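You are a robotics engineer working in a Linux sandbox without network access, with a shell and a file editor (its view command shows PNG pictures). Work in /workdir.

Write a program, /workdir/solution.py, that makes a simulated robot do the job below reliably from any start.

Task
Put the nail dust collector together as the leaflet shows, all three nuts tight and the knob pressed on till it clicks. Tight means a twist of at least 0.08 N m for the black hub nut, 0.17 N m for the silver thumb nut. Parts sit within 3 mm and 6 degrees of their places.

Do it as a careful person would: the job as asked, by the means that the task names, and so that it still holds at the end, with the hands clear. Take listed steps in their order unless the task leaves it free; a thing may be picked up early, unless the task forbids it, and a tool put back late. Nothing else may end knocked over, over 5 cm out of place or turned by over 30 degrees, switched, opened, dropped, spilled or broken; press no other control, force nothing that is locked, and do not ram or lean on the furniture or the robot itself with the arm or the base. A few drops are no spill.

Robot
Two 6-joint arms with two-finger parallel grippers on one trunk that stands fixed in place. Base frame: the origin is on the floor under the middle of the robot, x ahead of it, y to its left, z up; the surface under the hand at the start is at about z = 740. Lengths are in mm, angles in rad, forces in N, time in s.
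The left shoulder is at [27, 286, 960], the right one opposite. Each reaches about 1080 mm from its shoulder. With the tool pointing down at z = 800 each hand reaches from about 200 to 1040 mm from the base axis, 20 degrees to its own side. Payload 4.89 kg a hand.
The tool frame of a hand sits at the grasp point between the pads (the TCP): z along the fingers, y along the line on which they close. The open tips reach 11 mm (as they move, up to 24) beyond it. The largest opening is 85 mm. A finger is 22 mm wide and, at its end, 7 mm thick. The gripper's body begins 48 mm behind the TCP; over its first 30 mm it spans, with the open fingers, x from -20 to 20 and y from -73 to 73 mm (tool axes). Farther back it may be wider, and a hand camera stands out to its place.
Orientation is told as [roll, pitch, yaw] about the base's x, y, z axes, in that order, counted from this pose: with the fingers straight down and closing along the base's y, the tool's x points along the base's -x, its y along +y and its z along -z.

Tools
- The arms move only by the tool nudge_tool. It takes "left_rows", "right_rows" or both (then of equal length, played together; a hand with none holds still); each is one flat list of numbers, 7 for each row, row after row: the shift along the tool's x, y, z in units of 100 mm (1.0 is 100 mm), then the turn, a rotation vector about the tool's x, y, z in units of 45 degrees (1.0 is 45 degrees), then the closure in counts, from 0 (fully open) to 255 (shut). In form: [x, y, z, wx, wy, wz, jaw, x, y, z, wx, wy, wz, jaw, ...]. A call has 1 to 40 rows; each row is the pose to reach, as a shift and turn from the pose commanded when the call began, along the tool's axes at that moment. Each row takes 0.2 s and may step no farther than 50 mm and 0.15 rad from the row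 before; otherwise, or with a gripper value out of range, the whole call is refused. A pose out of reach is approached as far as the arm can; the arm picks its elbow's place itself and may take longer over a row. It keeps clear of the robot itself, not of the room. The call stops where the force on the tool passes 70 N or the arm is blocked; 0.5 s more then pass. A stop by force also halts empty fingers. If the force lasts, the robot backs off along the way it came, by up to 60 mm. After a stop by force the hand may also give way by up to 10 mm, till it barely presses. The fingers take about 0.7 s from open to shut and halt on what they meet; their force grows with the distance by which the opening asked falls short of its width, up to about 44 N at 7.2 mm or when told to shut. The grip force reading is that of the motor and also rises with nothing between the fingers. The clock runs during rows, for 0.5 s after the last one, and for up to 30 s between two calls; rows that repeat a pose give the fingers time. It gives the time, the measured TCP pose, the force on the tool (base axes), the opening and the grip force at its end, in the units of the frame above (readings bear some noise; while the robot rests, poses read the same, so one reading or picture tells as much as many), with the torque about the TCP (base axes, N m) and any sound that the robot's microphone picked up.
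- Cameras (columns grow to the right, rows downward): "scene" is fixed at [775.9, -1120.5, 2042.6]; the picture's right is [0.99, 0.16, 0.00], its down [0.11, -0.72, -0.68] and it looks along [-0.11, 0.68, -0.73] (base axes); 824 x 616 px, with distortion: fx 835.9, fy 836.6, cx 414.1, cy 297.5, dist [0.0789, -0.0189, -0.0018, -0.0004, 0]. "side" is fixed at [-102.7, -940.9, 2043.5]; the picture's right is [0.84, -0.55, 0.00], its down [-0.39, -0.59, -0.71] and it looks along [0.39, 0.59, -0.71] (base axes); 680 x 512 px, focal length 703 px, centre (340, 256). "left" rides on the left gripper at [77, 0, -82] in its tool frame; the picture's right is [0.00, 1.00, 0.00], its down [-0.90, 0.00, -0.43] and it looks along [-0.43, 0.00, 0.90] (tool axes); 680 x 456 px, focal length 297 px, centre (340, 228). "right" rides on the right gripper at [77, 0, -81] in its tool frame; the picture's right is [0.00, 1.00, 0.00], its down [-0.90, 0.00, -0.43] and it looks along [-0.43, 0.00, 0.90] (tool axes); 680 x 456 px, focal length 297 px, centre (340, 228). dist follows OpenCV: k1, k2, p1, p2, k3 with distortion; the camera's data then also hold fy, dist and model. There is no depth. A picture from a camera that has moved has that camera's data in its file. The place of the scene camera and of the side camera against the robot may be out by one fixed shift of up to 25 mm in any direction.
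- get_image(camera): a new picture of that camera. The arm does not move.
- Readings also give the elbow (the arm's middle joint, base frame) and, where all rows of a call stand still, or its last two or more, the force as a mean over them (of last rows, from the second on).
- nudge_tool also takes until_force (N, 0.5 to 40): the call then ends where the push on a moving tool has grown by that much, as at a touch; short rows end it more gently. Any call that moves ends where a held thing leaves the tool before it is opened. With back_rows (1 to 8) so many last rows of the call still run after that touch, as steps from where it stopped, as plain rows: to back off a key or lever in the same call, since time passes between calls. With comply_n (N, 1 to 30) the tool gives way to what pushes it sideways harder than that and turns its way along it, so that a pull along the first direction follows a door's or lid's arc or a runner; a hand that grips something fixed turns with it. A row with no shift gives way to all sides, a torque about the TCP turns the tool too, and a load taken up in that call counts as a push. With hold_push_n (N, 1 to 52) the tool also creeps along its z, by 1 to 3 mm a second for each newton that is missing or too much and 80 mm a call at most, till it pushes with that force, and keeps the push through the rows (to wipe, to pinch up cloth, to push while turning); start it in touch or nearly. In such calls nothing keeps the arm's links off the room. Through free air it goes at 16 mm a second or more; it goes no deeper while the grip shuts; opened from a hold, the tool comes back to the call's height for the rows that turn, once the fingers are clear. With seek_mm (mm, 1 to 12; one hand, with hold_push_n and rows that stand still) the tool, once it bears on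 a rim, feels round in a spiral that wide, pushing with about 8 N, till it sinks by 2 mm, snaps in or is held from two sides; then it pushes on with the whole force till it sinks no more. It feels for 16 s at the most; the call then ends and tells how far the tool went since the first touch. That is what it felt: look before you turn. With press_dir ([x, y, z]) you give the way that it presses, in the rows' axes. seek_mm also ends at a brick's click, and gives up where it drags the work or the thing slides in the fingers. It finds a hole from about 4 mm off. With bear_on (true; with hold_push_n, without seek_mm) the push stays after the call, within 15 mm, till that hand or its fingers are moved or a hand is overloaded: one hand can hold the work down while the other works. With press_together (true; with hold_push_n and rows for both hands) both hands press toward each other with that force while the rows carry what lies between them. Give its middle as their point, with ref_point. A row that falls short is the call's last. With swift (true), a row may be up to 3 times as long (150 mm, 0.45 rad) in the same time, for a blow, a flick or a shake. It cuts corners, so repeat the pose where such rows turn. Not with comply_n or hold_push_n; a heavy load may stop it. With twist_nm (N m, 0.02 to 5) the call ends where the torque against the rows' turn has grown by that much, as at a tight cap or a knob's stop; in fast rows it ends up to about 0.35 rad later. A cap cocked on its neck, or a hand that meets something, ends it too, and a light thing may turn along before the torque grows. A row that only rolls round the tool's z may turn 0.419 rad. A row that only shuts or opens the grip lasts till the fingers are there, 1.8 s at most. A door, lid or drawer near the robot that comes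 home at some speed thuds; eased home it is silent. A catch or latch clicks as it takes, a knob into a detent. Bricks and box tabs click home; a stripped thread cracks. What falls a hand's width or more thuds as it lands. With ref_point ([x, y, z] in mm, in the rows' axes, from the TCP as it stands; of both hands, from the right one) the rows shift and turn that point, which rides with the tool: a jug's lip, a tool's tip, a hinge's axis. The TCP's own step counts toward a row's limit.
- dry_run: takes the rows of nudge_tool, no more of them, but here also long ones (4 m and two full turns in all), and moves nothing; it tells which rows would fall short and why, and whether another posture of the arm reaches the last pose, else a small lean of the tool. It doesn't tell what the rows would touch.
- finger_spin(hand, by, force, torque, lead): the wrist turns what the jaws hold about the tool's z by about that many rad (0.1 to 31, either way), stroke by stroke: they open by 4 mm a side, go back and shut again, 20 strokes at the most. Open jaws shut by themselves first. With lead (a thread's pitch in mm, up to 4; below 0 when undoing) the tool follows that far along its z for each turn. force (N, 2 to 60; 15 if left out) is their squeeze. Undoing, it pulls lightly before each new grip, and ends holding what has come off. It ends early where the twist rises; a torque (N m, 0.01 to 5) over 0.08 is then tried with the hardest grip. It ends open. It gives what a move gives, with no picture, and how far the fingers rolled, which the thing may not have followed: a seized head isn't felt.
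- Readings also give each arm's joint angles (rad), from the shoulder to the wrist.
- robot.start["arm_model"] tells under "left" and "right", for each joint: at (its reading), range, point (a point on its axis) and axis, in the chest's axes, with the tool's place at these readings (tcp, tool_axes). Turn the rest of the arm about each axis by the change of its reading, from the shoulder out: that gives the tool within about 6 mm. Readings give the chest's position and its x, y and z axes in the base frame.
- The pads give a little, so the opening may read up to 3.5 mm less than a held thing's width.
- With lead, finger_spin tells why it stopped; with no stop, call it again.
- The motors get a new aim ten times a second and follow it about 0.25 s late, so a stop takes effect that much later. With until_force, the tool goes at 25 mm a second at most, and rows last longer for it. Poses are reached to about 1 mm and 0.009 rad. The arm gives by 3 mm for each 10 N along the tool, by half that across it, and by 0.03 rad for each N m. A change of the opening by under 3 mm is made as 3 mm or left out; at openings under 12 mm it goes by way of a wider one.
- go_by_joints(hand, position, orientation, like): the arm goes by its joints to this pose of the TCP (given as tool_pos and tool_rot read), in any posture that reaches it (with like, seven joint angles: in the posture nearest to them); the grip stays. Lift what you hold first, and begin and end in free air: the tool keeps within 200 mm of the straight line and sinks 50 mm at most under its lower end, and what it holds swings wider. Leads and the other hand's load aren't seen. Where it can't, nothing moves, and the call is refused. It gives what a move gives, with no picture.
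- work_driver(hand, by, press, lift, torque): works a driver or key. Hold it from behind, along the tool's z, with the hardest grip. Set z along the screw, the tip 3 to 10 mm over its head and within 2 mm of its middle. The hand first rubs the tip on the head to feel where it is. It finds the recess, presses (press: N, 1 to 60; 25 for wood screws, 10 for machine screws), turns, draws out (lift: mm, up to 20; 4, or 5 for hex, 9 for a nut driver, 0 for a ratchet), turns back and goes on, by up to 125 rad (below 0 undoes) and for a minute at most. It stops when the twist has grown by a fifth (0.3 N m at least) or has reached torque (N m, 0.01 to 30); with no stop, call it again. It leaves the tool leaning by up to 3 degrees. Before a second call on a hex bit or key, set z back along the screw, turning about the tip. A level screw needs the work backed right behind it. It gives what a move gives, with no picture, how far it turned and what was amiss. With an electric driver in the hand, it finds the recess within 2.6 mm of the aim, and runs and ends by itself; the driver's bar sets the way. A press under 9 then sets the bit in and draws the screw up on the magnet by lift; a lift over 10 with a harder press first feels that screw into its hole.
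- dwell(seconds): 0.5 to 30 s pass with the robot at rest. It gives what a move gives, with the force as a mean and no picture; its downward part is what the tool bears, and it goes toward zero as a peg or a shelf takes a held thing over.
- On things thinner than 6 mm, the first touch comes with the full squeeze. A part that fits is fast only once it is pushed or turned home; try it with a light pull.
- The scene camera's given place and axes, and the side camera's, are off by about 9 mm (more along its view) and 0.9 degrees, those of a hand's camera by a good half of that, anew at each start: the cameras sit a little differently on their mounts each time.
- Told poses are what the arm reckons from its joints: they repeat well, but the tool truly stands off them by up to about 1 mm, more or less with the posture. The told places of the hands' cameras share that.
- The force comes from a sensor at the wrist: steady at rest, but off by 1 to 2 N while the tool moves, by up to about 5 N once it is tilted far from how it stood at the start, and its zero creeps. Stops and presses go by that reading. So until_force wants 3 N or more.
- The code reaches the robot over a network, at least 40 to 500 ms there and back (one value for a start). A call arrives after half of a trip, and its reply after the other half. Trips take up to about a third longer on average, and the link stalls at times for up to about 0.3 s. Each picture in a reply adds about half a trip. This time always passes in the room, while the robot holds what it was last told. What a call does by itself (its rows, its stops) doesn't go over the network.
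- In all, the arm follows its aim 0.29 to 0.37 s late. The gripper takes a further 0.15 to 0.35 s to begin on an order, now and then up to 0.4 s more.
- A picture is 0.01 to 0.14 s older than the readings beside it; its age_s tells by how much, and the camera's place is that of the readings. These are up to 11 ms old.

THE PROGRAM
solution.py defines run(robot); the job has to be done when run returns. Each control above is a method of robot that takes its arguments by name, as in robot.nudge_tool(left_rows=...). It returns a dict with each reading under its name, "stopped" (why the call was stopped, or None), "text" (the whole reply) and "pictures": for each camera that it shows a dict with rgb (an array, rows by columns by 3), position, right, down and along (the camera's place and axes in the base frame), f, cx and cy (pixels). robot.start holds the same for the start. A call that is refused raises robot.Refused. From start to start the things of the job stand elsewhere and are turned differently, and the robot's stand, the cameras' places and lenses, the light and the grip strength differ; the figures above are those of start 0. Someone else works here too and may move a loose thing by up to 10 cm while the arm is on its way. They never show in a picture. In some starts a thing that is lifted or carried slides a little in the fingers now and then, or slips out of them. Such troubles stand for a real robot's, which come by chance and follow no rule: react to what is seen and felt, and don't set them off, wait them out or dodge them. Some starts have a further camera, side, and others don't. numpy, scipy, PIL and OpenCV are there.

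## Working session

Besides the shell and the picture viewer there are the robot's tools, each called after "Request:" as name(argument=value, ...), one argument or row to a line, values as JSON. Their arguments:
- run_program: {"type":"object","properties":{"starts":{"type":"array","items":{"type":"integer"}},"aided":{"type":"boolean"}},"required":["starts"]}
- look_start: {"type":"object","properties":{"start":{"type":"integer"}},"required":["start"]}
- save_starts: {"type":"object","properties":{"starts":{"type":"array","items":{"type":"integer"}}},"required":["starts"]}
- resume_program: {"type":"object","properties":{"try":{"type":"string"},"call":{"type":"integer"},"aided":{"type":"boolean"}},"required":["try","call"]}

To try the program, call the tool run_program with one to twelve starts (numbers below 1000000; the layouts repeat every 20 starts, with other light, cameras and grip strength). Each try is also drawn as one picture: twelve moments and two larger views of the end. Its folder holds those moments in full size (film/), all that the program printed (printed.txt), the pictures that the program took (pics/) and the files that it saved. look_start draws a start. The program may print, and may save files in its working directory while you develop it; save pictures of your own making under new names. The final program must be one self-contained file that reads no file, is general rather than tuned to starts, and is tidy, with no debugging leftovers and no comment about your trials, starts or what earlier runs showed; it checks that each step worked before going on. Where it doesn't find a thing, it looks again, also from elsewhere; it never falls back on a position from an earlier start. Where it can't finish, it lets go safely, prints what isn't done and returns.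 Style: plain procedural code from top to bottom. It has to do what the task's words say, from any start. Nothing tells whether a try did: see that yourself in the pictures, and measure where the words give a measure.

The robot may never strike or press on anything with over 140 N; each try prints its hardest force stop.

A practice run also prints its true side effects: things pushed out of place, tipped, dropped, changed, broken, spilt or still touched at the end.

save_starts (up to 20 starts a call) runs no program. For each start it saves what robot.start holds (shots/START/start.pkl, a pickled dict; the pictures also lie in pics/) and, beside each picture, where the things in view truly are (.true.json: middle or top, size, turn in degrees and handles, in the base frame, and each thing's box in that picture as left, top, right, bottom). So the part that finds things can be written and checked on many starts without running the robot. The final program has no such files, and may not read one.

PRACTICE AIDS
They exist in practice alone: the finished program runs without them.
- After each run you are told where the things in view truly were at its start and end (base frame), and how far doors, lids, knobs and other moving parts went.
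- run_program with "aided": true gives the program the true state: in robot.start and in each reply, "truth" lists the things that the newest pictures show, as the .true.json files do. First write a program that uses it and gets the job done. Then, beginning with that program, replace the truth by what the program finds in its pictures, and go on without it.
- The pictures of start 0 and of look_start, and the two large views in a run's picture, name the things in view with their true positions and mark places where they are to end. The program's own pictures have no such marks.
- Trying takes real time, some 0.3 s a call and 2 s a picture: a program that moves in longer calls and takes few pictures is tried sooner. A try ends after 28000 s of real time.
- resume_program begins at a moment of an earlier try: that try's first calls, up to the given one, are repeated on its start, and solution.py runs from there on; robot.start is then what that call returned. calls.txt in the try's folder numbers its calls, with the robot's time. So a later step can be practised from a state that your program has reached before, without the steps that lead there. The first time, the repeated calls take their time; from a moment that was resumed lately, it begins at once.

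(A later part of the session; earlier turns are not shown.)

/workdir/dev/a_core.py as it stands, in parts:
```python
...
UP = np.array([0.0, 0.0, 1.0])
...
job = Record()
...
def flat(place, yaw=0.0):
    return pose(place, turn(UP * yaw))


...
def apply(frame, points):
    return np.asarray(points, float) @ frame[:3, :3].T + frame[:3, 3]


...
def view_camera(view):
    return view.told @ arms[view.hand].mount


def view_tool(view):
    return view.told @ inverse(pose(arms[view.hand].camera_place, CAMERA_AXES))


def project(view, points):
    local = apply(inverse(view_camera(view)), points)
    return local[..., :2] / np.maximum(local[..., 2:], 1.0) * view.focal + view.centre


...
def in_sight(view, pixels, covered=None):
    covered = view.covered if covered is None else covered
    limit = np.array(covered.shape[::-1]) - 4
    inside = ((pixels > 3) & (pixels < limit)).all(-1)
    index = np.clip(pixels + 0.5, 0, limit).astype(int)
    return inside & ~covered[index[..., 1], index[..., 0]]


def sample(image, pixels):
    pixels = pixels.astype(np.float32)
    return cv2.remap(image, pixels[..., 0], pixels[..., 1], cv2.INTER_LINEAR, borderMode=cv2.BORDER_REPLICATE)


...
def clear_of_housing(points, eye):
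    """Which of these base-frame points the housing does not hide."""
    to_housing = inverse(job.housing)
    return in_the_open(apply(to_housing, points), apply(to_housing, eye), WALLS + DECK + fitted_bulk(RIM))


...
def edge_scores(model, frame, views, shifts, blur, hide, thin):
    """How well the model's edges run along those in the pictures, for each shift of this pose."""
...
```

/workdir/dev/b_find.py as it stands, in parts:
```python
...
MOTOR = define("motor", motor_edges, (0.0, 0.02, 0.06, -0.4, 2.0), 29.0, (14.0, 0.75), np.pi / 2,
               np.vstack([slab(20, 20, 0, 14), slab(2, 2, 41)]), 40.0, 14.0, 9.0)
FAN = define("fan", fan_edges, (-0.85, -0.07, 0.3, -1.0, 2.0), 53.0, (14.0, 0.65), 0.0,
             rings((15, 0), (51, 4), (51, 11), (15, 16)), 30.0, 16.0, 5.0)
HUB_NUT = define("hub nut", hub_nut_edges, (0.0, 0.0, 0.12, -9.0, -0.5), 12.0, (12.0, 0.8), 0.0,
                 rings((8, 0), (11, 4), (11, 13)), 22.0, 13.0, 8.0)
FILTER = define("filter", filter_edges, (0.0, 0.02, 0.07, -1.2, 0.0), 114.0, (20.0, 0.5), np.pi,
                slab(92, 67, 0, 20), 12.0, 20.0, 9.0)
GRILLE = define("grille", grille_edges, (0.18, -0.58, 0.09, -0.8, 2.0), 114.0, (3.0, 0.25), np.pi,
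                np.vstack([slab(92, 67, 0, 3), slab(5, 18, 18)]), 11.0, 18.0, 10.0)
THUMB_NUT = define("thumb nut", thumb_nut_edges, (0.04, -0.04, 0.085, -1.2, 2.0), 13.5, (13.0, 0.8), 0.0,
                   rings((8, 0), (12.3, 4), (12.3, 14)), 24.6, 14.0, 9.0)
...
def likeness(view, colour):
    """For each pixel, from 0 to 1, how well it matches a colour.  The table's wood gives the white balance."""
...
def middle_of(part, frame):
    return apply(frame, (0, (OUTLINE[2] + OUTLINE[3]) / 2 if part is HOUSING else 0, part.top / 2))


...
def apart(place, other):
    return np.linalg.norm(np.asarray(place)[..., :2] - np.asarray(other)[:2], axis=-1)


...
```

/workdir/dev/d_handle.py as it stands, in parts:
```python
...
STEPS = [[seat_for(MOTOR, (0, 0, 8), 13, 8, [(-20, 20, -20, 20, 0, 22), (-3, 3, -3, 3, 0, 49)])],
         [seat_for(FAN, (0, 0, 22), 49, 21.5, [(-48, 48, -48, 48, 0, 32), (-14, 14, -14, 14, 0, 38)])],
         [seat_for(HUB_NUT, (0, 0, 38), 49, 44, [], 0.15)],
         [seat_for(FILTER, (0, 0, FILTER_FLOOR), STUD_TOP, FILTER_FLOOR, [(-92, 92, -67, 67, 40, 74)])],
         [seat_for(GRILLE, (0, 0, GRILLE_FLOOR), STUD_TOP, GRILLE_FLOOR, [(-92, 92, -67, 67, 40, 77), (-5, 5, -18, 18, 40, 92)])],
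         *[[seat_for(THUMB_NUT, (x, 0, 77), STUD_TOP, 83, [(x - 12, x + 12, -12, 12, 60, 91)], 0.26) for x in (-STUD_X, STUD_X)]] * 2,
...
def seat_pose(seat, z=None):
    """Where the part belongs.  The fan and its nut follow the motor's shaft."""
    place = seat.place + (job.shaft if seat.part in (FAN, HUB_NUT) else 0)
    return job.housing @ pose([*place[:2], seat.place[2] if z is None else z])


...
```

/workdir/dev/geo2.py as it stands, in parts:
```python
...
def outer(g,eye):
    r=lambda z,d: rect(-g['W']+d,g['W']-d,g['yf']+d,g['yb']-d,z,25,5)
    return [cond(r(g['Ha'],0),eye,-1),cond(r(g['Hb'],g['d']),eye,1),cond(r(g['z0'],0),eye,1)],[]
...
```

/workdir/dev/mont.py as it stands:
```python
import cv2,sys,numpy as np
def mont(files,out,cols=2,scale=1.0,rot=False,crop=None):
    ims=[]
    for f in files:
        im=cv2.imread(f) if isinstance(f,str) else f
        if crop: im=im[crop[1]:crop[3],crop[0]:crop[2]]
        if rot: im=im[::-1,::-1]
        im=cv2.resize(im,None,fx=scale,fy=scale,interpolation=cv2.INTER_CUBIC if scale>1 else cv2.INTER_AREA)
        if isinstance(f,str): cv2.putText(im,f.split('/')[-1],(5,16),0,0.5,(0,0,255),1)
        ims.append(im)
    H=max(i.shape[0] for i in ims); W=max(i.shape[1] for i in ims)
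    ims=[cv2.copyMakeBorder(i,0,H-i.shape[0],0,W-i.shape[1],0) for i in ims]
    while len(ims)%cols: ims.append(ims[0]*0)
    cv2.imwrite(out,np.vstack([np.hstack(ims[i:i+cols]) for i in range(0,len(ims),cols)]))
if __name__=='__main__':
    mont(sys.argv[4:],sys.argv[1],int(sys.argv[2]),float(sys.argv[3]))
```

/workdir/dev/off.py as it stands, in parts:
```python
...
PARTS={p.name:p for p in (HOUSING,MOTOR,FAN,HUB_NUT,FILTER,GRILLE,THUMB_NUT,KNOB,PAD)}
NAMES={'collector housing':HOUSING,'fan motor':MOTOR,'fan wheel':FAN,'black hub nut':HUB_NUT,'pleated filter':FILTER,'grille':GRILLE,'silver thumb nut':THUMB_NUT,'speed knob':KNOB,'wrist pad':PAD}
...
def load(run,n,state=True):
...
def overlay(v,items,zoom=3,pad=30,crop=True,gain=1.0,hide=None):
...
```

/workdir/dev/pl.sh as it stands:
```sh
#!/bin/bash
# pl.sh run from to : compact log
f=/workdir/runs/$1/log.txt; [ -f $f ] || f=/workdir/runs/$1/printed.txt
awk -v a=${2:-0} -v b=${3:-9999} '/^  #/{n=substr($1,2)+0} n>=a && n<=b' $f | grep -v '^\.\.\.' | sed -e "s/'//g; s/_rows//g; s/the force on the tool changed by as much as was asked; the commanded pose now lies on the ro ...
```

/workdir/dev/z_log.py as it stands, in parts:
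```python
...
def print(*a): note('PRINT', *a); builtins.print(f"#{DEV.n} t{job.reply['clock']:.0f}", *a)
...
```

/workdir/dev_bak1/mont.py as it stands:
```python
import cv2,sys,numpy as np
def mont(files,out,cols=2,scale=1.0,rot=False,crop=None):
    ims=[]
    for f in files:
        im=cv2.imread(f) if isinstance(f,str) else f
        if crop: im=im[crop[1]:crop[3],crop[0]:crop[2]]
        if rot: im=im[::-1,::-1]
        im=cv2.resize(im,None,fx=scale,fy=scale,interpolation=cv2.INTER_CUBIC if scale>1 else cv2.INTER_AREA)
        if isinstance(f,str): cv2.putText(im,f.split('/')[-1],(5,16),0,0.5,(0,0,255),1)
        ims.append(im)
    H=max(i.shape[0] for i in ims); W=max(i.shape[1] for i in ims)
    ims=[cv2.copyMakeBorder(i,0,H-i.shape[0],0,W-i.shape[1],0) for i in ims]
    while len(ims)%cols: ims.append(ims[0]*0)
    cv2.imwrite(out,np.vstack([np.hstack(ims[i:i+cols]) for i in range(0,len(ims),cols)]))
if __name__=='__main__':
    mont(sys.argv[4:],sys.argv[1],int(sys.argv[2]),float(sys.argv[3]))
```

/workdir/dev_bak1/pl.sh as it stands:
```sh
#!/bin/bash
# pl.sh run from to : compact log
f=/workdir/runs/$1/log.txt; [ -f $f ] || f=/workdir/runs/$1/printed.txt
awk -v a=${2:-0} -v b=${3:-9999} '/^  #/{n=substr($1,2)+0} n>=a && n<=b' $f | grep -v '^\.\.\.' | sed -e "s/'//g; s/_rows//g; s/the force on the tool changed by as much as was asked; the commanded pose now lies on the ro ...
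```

View /workdir/dev/m1.png

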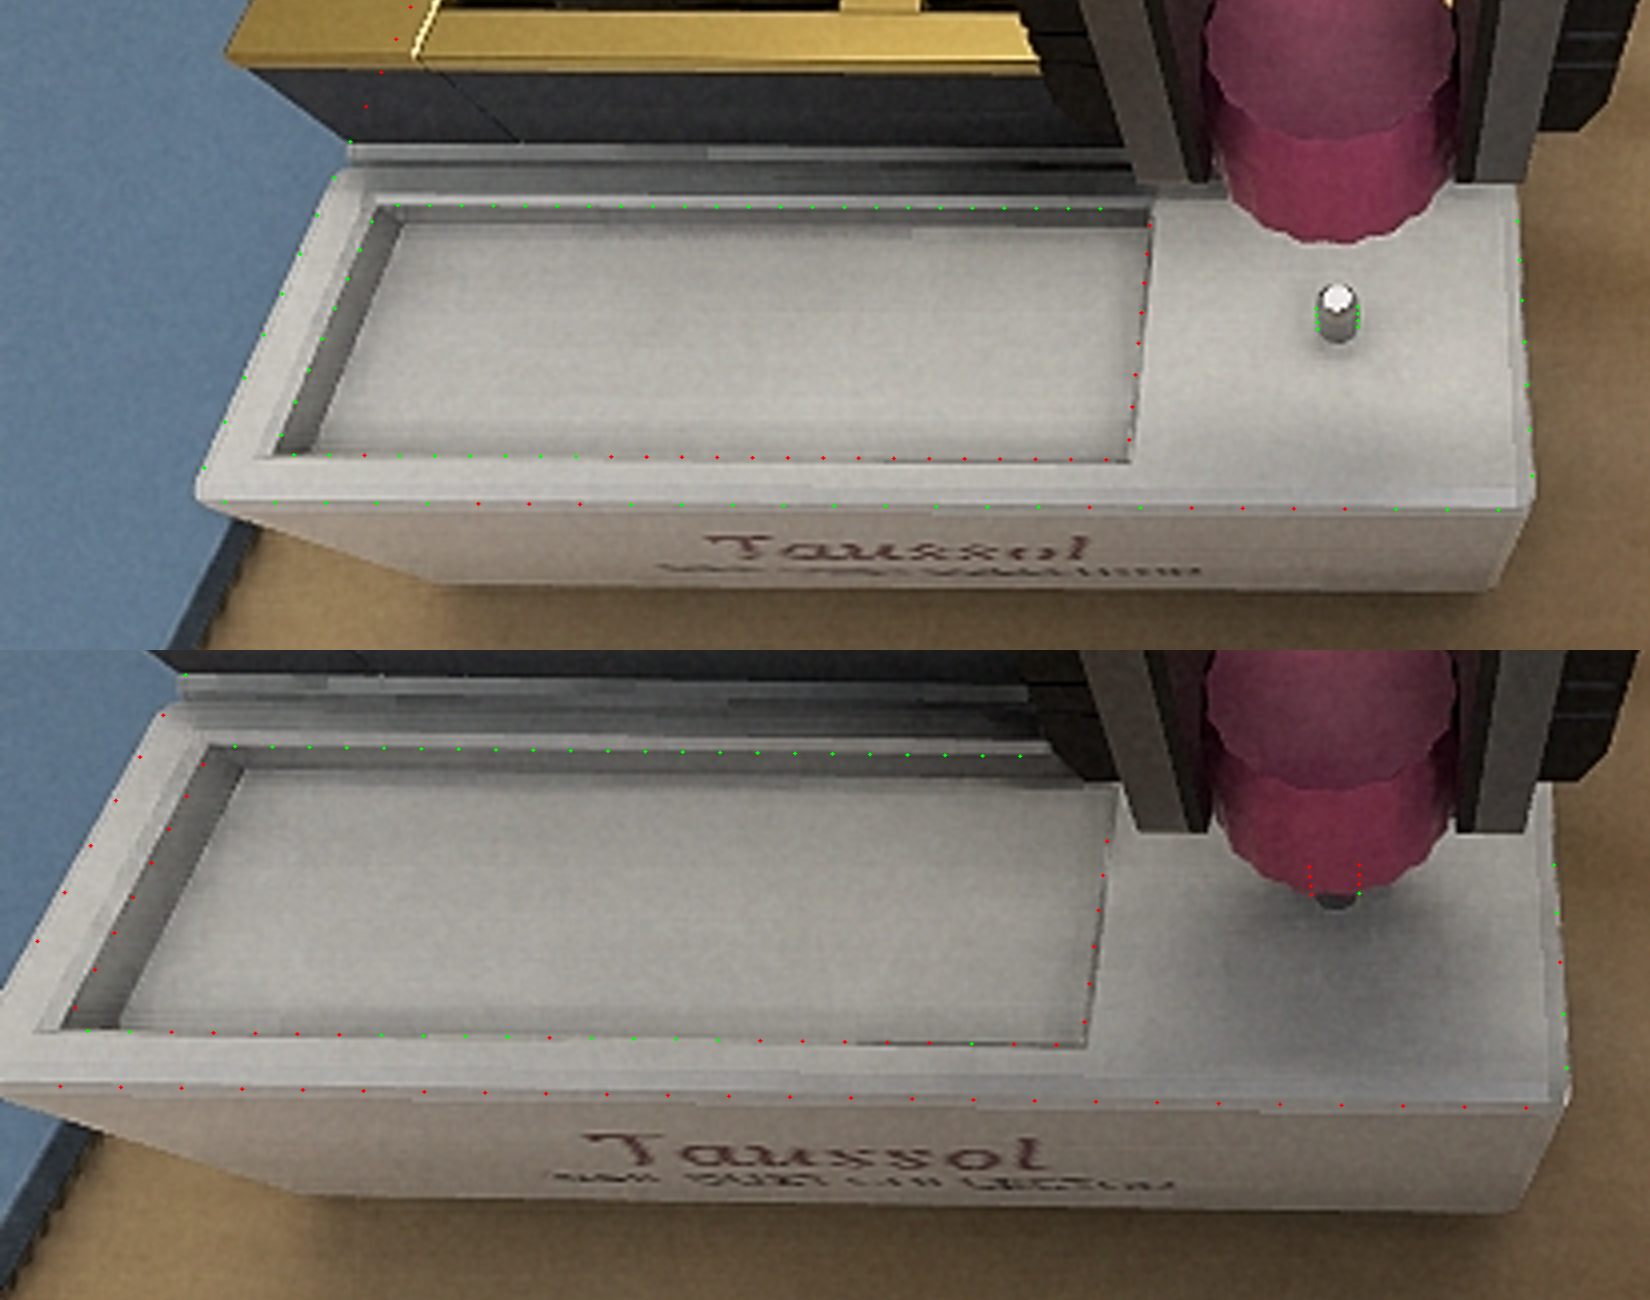

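```bash
cd /workdir && cat dev/t18.py dev/cases.py | head -50; cat > dev/t25.py <<'EOF'
import sys
exec(open('/workdir/dev/off.py').read())
def tint(part, frame, views):
    middle = middle_of(part, frame)
    points = middle + 0.6 * (apply(frame, part.hull) - middle)
    shown = []
    for view in views:
        pixels = project(view, points)
        shown += [*sample(likeness(view, part.colour), pixels[None])[0][in_sight(view, pixels) & clear_of_housing(points, view_camera(view)[:3, 3])]]
    return np.mean(shown) if shown else -1
res={}
for d in sorted(glob.glob('/workdir/runs/010_*')):
    step=None; looks=[]
    for l in open(d+'/log.txt'):
        if l.startswith('STEP'): step=' '.join(l.split()[1:-1])
        elif ' look ' in l and l.startswith('  #'): looks.append(int(l.split()[0][1:]))
        elif l.startswith('confirm'):
            vs=[load(d,n) for n in looks[-2:]]; part=PARTS[step]
            seats=[s for st in STEPS for s in st if s.part is part and not any(s is t for t in job.taken)]
            seat=min(seats,key=lambda s:apart(seat_pose(s)[:3,3],view_tool(vs[0])[:3,3]))
            res.setdefault(step+' seat',[]).append(tint(part,seat_pose(seat),vs))
            if part is FILTER: res.setdefault('FALSE grille',[]).append(tint(GRILLE,seat_pose(STEPS[4][0]),vs))
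            if part is MOTOR: res.setdefault('FALSE fan',[]).append(tint(FAN,seat_pose(STEPS[1][0]),vs))
            if part is FAN: res.setdefault('FALSE hub',[]).append(tint(HUB_NUT,seat_pose(STEPS[2][0]),vs))
            if part is HUB_NUT: res.setdefault('FALSE filter',[]).append(tint(FILTER,seat_pose(STEPS[3][0]),vs))
            if part is GRILLE: res.setdefault('FALSE thumb',[]).append(tint(THUMB_NUT,seat_pose(STEPS[5][0]),vs))
        elif l.startswith('level'):
            vs=[load(d,n) for n in looks[-3:]]; part=PARTS[step]
            x=[float(t) for t in re.findall(r'-?\d+\.?\d*',l)]
            res.setdefault(step+' board',[]).append(tint(part,flat(x[:3],np.radians(x[3])),vs))
for k in sorted(res): print(k,np.sort(res[k]).round(2))
EOF
python3 dev/t25.py
```

```text
exec(open('/workdir/dev/off.py').read())
C=pickle.load(open('/workdir/dev/cases.pkl','rb'))
a=sys.argv[1:]; verbose='-v' in a; a=[x for x in a if x!='-v']
if not verbose: trace=lambda *a:None
ids=eval(a[0]) if a else range(len(C))
def centre(part,T):
    h=part.hull; return apply(T,(0,0,(h[:,2].max()+h[:,2].min())/2))
for i in ids:
    c=C[i]; part=PARTS[c['part']]; V=[load(c['run'],n) for n in c['ns'][:3]]; job.misses=[]; t=time.time()
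    T,s=hunt(part,V,c['last']); e=np.linalg.norm(centre(part,T)-c['centre']); dt=np.degrees(tilt_of(T))-c['tilt']
    print('OK ' if e<4 and abs(dt)<10 else 'BAD',i,c['part'],c['centre'],c['tilt'],'=>',centre(part,T).round(),f"tilt {np.degrees(tilt_of(T)):.0f} merit {s:.2f} rest {resting(part,T):.2f} {time.time()-t:.0f}s",flush=True)
    pickle.dump(T,open(f'/tmp/case{i}.pkl','wb'))
# builds the list of looks at fallen parts, with the truth
exec(open('/workdir/dev/off.py').read())
out=[]
for d in sorted(glob.glob('/workdir/runs/0*_start*')):
    if int(os.path.basename(d)[:3])<9 or not os.path.exists(d+'/log.txt'): continue
    part=None;armed=False;looks=[];L=open(d+'/log.txt').read().split('\n')
    for i,l in enumerate(L):
        if l.startswith('STEP'): part=' '.join(l.split()[1:-1])
        if l.startswith('PRINT') and 'slipped' in l:
            ns=[];
            for m in L[i+1:]:
                if ' look ' in m: ns.append(int(m.split()[0][1:]))
                if m.startswith(('PRINT','grip')) or len(ns)>=7: break
            if len(ns)<3: continue
            P=[pickle.load(open(f'{d}/v{n:03d}.pkl','rb')) for n in ns]; last=P[0]['job']['left_at']
            tr=[t for p in P for t in (p['truth'] or []) if NAMES.get(t['name']) is PARTS[part]]
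            if not tr: print('no truth',d,ns); continue
            if part=='thumb nut':
                n0=max(int(m.split()[0][1:]) for m in L[:i] if ' look ' in m); before=[t['centre'] for t in pickle.load(open(f'{d}/v{n0:03d}.pkl','rb'))['truth'] if t['name']=='silver thumb nut']
                tr=[t for t in tr if all(np.linalg.norm(np.subtract(t['centre'],b))>3 for b in before)] or tr
            t=min(tr,key=lambda t:apart(t['centre'],last[:3,3]))
            out.append(dict(run=os.path.basename(d),ns=ns,part=part,last=last,centre=np.array(t['centre']),yaw=t['yaw'],tilt=t['tilt']))
            print(len(out)-1,out[-1]['run'],ns,part,last[:3,3].round(),t['centre'],t['yaw'],t['tilt'])
pickle.dump(out,open('/workdir/dev/cases.pkl','wb'))
FALSE fan [0.02 0.02 0.02 0.02 0.02 0.02 0.02 0.02 0.02 0.02 0.02 0.02]
FALSE filter [0.33 0.38 0.39 0.4  0.42 0.42 0.43 0.44 0.45 0.51 0.51]
FALSE grille [0. 0. 0. 0. 0. 0. 0. 0. 0. 0. 0.]
FALSE hub [0.   0.   0.   0.   0.   0.   0.   0.   0.   0.01 0.01 0.02]
FALSE thumb [0.   0.09 0.1  0.11 0.11 0.11 0.13 0.14 0.18 0.18]
fan board [0.63 0.64 0.67 0.68 0.68 0.68 0.69 0.69 0.7  0.7  0.72 0.75 0.76 0.76]
fan seat [0.54 0.56 0.56 0.58 0.58 0.6  0.6  0.61 0.61 0.62 0.64 0.68]
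filter board [0.55 0.55 0.56 0.56 0.58 0.59 0.61 0.61 0.63 0.64 0.64]
filter seat [0.39 0.41 0.42 0.44 0.48 0.49 0.5  0.56 0.56 0.58 0.59]
grille board [0.   0.   0.   0.2  0.2  0.2  0.2  0.21 0.21 0.21 0.21 0.22 0.22 0.22 0.22 0.23 0.23 0.23 0.23 0.23 0.23 0.24 0.24 0.24 0.25 0.28 0.28 0.28 0.28 0.28 0.33 0.35]
grille seat [0.26 0.28 0.33 0.33 0.34 0.42 0.43 0.46 0.51 0.56]
hub nut board [0.59 0.69 0.77 0.81 0.81 0.82 0.82 0.84 0.86 0.86 0.9  0.96]
hub nut seat [0.19 0.3  0.34 0.61 0.72 0.72 0.82 0.86 0.87 0.89 0.92]
knob board [0.76 0.77 0.78 0.79 0.79 0.81 0.82 0.84 0.85 0.89 0.9 ]
knob seat [0.77 0.78 0.78 0.79 0.8  0.83 0.87 0.93 0.95 0.97]
motor board [0.72 0.73 0.73 0.73 0.74 0.75 0.75 0.76 0.76 0.77 0.8  0.83 0.85 0.95]
motor seat [0.74 0.76 0.77 0.8  0.81 0.81 0.84 0.86 0.86 0.9  0.91 0.96]
pad board [0.88 0.9  0.92 0.94 0.95 0.95 0.98]
pad seat [0.91 0.92 0.93 0.93 0.94 0.94 0.94 0.96 0.96 0.97 0.97 0.97]
thumb nut board [0.53 0.61 0.66 0.66 0.66 0.74 0.76 0.78 0.78 0.79 0.79 0.8  0.83 0.85 0.85 0.85 0.88 0.88 0.93 0.94]
thumb nut seat [0.44 0.45 0.57 0.6  0.62 0.64 0.7  0.72 0.78 0.78 0.83 0.83 0.83 0.85 0.85 0.86 0.87 0.9  0.9  0.91]
```

```bash
cd /workdir && awk '/^STEP/{p=($2=="thumb"); if(p)print} p&&/^try|^slid|^taken|TRUE|PRINT|until_force/' runs/010_start67/log.txt | sed -e 's/  */ /g; s/\[ /[/g; s/ \]/]/g; s/ tilt 0.0//; s/.*look right//; s/.*look left//; s/stopped in.*//' | uniq | cut -c1-170 | tail -14
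```

```text
 TRUE [668.0, -158.0, 755.0] yaw 101.0 tilt 0 TRUE [769.0, 95.0, 824.0] yaw 39.0 tilt 0
PRINT thumb nut: fitted
STEP thumb nut 251
 TRUE [668.0, -158.0, 755.0] yaw 101.0 tilt 0 TRUE [769.0, 95.0, 824.0] yaw 39.0 tilt 0
 #260 t632.2 l 19r until_force=5 p[666.7 -158.3 776.7] y-0 e[-0.7 -0.1 -0.] F[0.0, 1.2, 0.1] Mz-0.01 g37.2/0.1
 TRUE [668.0, -158.0, 755.0] yaw 101.0 tilt 0 TRUE [769.0, 95.0, 824.0] yaw 39.0 tilt 0
taken [0.11 0. 28.43] seen [-0.9 0.1 28.16] [-0.9 0.1 28.16] yaw -180.0 tilt 178.6 -0.20
 #263 t636.0 l 3r until_force=7 p[667.4 -158.4 788.8] y-0 e[0. -0.2 0.1] F[-0.2, 1.2, 0.2] Mz0.0 g24.4/38.9
 TRUE [760.0, 251.0, 857.0] yaw 104.0 tilt 0 TRUE [769.0, 95.0, 824.0] yaw 39.0 tilt 0
slid [-0. -0.03 7.2] [760.93 250.92 839.27] yaw -179.9 tilt 1.6 0.15
 #268 t646.5 l 4r until_force=5 p[758.4 250.2 855.2] y0 e[-0.1 -0. 0.1] F[-0.5, 1.2, 0.9] Mz0.0 g24.0/38.4
try 0.0 0.0 left -3.9 of 5.0 F [-0.4 -0.8 1.] [-78.87 -0.21 79.1] yaw -93.4 tilt 0.3 0.00
 TRUE [758.0, 250.0, 824.0] yaw 96.0 tilt 0 TRUE [769.0, 95.0, 824.0] yaw 39.0 tilt 0
PRINT thumb nut: fitted
```

```bash
cd /workdir && cat > dev/t26.py <<'EOF'
import sys
exec(open('/workdir/dev/off.py').read())
ims=[]
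for d in sorted(glob.glob('/workdir/runs/010_*')):
    step=None; looks=[]; first=True
    for l in open(d+'/log.txt'):
        if l.startswith('STEP'): step=' '.join(l.split()[1:-1])
        elif ' look ' in l and l.startswith('  #'): looks.append(int(l.split()[0][1:]))
        elif l.startswith('taken'): first=True; n0=looks[-1]
        elif l.startswith('slid') and first:
            first=False
            v=load(d,looks[-1]); held=job.held; tool=view_tool(v)
            zs=np.arange(-4,9,0.4)
            sc=edge_scores(held.part.edges,tool@held.seen,[v],np.outer(zs,-UP),1.0,None,1)
            tr=[t for t in v.d['truth'] if NAMES.get(t['name']) is held.part]
            tr=min(tr,key=lambda t:apart(t['centre'],tool[:3,3])) if tr else None
            h=held.part.hull[:,2]; exp=apply(tool@held.seat,(0,0,(h.max()+h.min())/2))[2]
            if abs(zs[sc.argmax()])>1 or step=='thumb nut':
                print(d[-2:],looks[-1],step,f"best {zs[sc.argmax()]:.1f} {sc.max():.2f} zero {sc[9:12].max():.2f} true slide {exp-tr['centre'][2]:.1f}")
            if d[-2:]=='67' and step=='thumb nut':
                ims.append(overlay(v,[(held.part.edges,tool@held.seen)],zoom=4))
                v0=load(d,n0); ims.append(overlay(v0,[(held.part.edges,view_tool(v0)@held.seen)],zoom=4))
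mont(ims,'/workdir/dev/m1.png',4,1)
EOF
python3 dev/t26.py
```

```text
41 80 fan best 1.6 0.36 zero 0.19 true slide 1.9
41 185 grille best 2.4 0.74 zero 0.41 true slide 2.2
41 215 thumb nut best -0.0 0.44 zero 0.44 true slide -0.2
41 272 thumb nut best -0.0 0.42 zero 0.42 true slide -0.4
44 171 grille best 7.2 0.73 zero 0.15 true slide 7.6
44 484 thumb nut best -0.0 0.47 zero 0.47 true slide 0.7
44 541 thumb nut best -0.0 0.41 zero 0.41 true slide 1.2
48 218 thumb nut best -0.4 0.44 zero 0.44 true slide 0.1
48 269 thumb nut best 0.4 0.58 zero 0.58 true slide 0.5
50 193 thumb nut best -0.0 0.46 zero 0.46 true slide -0.1
50 243 thumb nut best -0.0 0.42 zero 0.42 true slide 0.2
55 208 thumb nut best -0.0 0.46 zero 0.46 true slide -0.4
55 257 thumb nut best -0.0 0.39 zero 0.39 true slide -0.1
56 197 thumb nut best -0.0 0.45 zero 0.45 true slide 1.0
56 246 thumb nut best -0.0 0.47 zero 0.47 true slide 0.8
57 89 hub nut best -1.2 0.32 zero 0.29 true slide 0.4
57 195 thumb nut best -0.4 0.41 zero 0.41 true slide 0.6
57 244 thumb nut best -0.0 0.40 zero 0.40 true slide 0.2
58 192 thumb nut best -0.0 0.42 zero 0.42 true slide -0.5
58 243 thumb nut best -0.0 0.37 zero 0.37 true slide -1.3
59 296 thumb nut best -0.0 0.55 zero 0.55 true slide 0.9
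59 359 thumb nut best -0.0 0.52 zero 0.52 true slide 1.6
67 55 motor best 5.6 0.51 zero 0.29 true slide 6.6
67 105 hub nut best -1.2 0.34 zero 0.29 true slide -0.5
67 211 thumb nut best -0.0 0.30 zero 0.30 true slide 0.2
67 266 thumb nut best -4.0 0.38 zero 0.02 true slide -3.8
```

View /workdir/dev/m1.png

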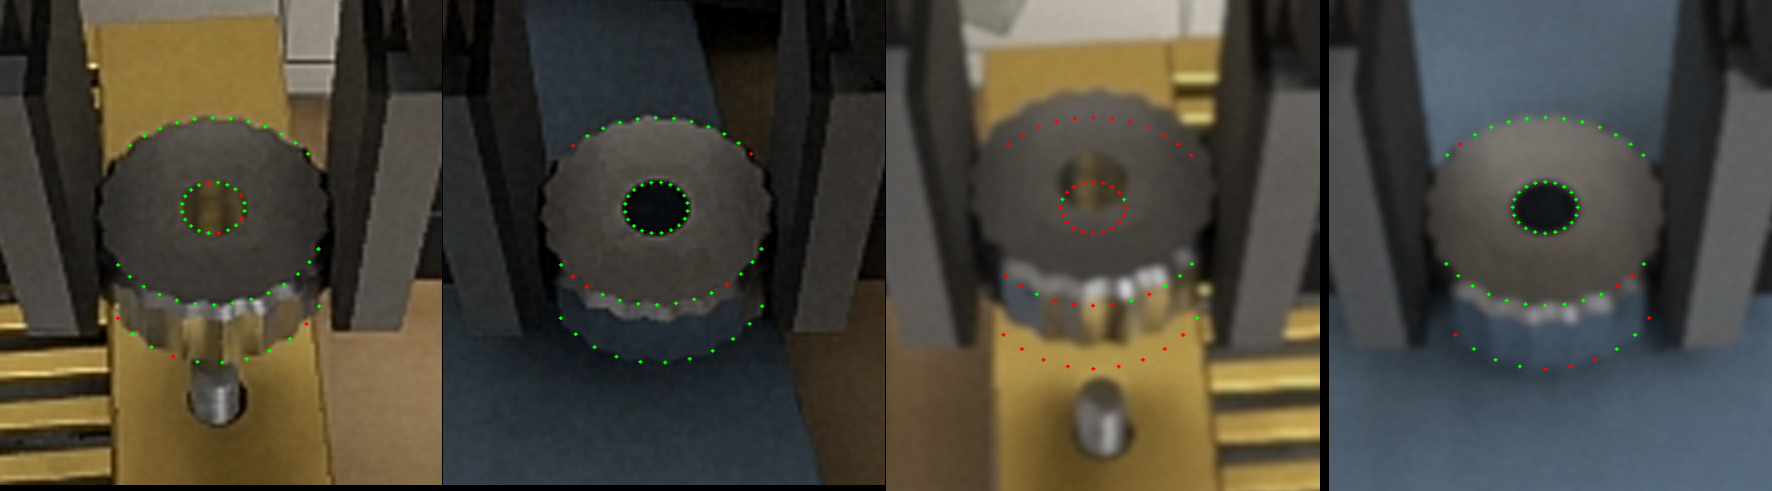

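```bash
cd /workdir && bash dev/pl.sh 010_start65 74 125 210 | grep -v "^housing\|^sighting" | sed 's/ F\[.*\] Mz[^ ]*//' | head -70
```

```text
 #74 look right TRUE [636.0,87.0,770.0] yaw -105.0 tilt 0
confirm [-0.62 0.45 21.86] yaw -0.0 tilt 1.8 0.71
PRINT fan: fitted
STEP hub nut 74
guess [546.53 -302.18 745.72] yaw -0.0 tilt 0.0 0.38
 #75 t127.0 r 12r p[501.4 -302.2 900.8] y0 e[-0.6 -0. -0.3] g85.2/0.1
 #76 look right TRUE [547.0,-304.0,751.0] yaw -5.0 tilt 90
 #77 t129.8 r 9r p[540.7 -300.7 857.4] y-57 e[0.4 -0.4 0.3] g85.2/0.0
 #78 look right TRUE [547.0,-304.0,751.0] yaw -5.0 tilt 90
 #79 t133.8 r 16r p[540.3 -300.5 856.9] y57 e[0. -0.2 -0.2] g85.2/0.0
 #80 look right TRUE [547.0,-304.0,751.0] yaw -5.0 tilt 90
three views [542.82 -303.58 758.17] yaw -87.6 tilt 141.3 0.50
 #81 t135.7 r 4r p[526.2 -356.6 862.8] y69 e[-0.3 -0.1 -0.3] g85.2/0.1
 #82 look right TRUE [547.0,-304.0,751.0] yaw -5.0 tilt 90
 #83 t140.2 r 19r p[527. -255.2 862.6] y-69 e[0.5 -0.3 -0.5] g85.2/0.1
 #84 look right TRUE [547.0,-304.0,751.0] yaw -5.0 tilt 90
five views [547.84 -298. 751.75] yaw -2.1 tilt 88.7 0.78
grip: blocked 0.0 (min 0.0) gap 35.0 final False in-hand pitch 1.08 [546.18 -315.71 769.27] yaw 84.6 tilt 153.1 2.91
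 #85 t145.8 r 19r p[544.9 -312.1 868.5] y77 e[-0.3 0.6 -0.2] g34.8/0.0
 #86 t146.8 r 2r p[546.4 -315.9 869.2] y84 e[0.3 -0.2 0.1] g34.8/0.0
 #87 t151.4 r 20r until_force=5 p[545.4 -315.5 769.2] y84 e[-0.7 0.2 -0.] g34.8/0.1
 #88 t152.7 r 1r p[545.4 -315.5 769.3] y84 e[-0.7 0.2 0.1] g21.1/42.9
 #89 look right TRUE [546.0,-304.0,751.0] yaw -5.0 tilt 90
taken [-7.76 0. 23.66] seen [-8.16 0.1 23.22] [-8.16 0.1 23.22] yaw -180.0 tilt 119.7 -0.90
 #90 t154.0 r 3r until_force=7 p[545.6 -315.5 781.] y84 e[-0.5 0.2 -0.2] g21.1/43.0
 #91 t155.4 r 4r p[546.4 -315.5 873.2] y85 e[0.3 0.2 -0.3] g21.1/43.4
 #92 t160.1 r 17r p[538.4 -371.6 873.4] y-0 e[0.2 0.4 -0.1] g21.1/43.3
 #93 t160.9 r 1r p[538.5 -371.4 871.2] y-0 e[0.3 0.6 -0.3] g21.1/42.7
 #94 t166.4 r 25r until_force=4 p[538.2 -371.7 763.3] y-0 e[0. 0.3 12.3] g21.1/42.4 stopped in row 25 : TOUCH
 #95 t167.7 r 1r p[538.2 -371.8 763.2] y-0 e[0. 0.2 -0.1] g35.2/0.0
 #96 t168.7 r 2r p[537.7 -371.8 782.9] y0 e[-0.5 0.2 -0.4] g35.2/0.1
 #97 t169.9 r 3r p[538. -371.9 869.2] y-0 e[-0.2 0.1 0.1] g35.2/0.1
 #98 t172.8 r 11r p[477.5 -371.9 901.2] y-0 e[-0.5 -0.2 0.1] g85.2/0.0
 #99 look right TRUE [521.0,-372.0,746.0] yaw -78.0 tilt 0
 #100 t175.6 r 9r p[523. -371.3 856.8] y-57 e[0.5 0.4 -0.3] g85.2/0.1
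 #101 look right TRUE [521.0,-372.0,746.0] yaw -78.0 tilt 0
 #102 t179.7 r 16r p[522.7 -371.2 856.4] y57 e[0.2 0.5 -0.7] g85.2/0.0
 #103 look right TRUE [521.0,-372.0,746.0] yaw -78.0 tilt 0
first fit [521.61 -371.98 740.66] yaw 0.0 tilt 2.1 0.87
three views [521.81 -372.2 740.71] yaw -135.4 tilt 2.2 0.87
level [521.97 -371.79 740.76] yaw -135.4 tilt 0.0 0.82
grip: blocked 0.0 (min 0.0) gap 35.0 final True in-hand pitch 0.00 [521.97 -371.79 769.51] yaw -0.4 tilt 180.0 0.01
 #104 t183.2 r 9r p[521.9 -371.5 869.1] y-0 e[-0. 0.3 0.] g35.5/0.1
 #105 t187.8 r 20r until_force=5 p[522.3 -371.7 768.9] y-0 e[0.4 0.1 -0.6] g35.2/0.1
 #106 t189.2 r 1r p[522.2 -371.7 769.] y-0 e[0.3 0.1 -0.5] g0.0/30.5
PRINT hub nut: the fingers shut to 0.0 mm
 #107 t190.5 r 1r p[522.2 -371.7 769.] y-0 e[0.3 0.1 -0.5] g10.0/0.0
 #108 t191.5 r 2r p[521.8 -371.7 789.7] y-0 e[-0.1 0.1 0.2] g10.0/0.2
 #109 t192.7 r 3r p[521.4 -371.8 869.4] y-0 e[-0.5 0. 0.3] g10.0/0.1
 #110 t194.7 r 3r p[477.6 -371.8 901.] y-0 e[0.2 0. -0.1] g84.8/0.0
 #111 look right TRUE [526.0,-315.0,746.0] yaw -77.0 tilt 0
 #112 t197.5 r 9r p[521.9 -371.5 857.] y-58 e[-0. 0.3 -0.1] g84.8/0.1
 #113 look right TRUE [526.0,-315.0,746.0] yaw -77.0 tilt 0
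 #114 t201.5 r 16r p[521.7 -372.5 857.3] y57 e[-0.2 -0.7 0.2] g84.8/0.0
 #115 look right TRUE [526.0,-315.0,746.0] yaw -77.0 tilt 0
first fit [525.94 -315.08 740.92] yaw 0.0 tilt 2.6 0.91
 #116 t202.9 r 3r p[525.9 -314.7 857.2] y57 e[-0. 0.4 0.1] g84.8/0.1
 #117 look right TRUE [526.0,-315.0,746.0] yaw -77.0 tilt 0
 #118 t207.0 r 16r p[525.9 -314.8 857.3] y-57 e[-0. 0.3 0.2] g84.8/0.0
 #119 look right TRUE [526.0,-315.0,746.0] yaw -77.0 tilt 0
three views [525.88 -315.01 741.15] yaw -44.8 tilt 1.7 0.87
level [526.18 -315.06 741.17] yaw -44.8 tilt 0.0 0.84
grip: blocked 0.0 (min 0.0) gap 35.0 final True in-hand pitch 0.00 [526.18 -315.06 769.51] yaw 60.2 tilt 180.0 1.05
 #120 t211.9 r 17r p[525.7 -314.9 868.8] y60 e[-0.4 0.2 -0.3] g35.2/0.0
 #121 t216.5 r 20r until_force=5 p[526.4 -314.8 769.4] y60 e[0.3 0.3 -0.1] g35.2/0.0
 #122 t217.8 r 1r p[526.4 -314.8 769.5] y60 e[0.3 0.3 0.] g21.1/42.9
 #123 look right TRUE [526.0,-315.0,747.0] yaw -76.0 tilt 0
taken [0.36 0. 28.44] seen [0.08 0.14 28.24] [0.08 0.14 28.24] yaw 105.0 tilt 178.9 -0.90
 #124 t219.1 r 3r until_force=7 p[526.2 -314.8 781.3] y60 e[0.1 0.3 -0.2] g21.1/42.7
 #125 t220.6 r 4r p[526.4 -315.1 873.] y60 e[0.3 -0. -0.5] g21.1/42.3
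```

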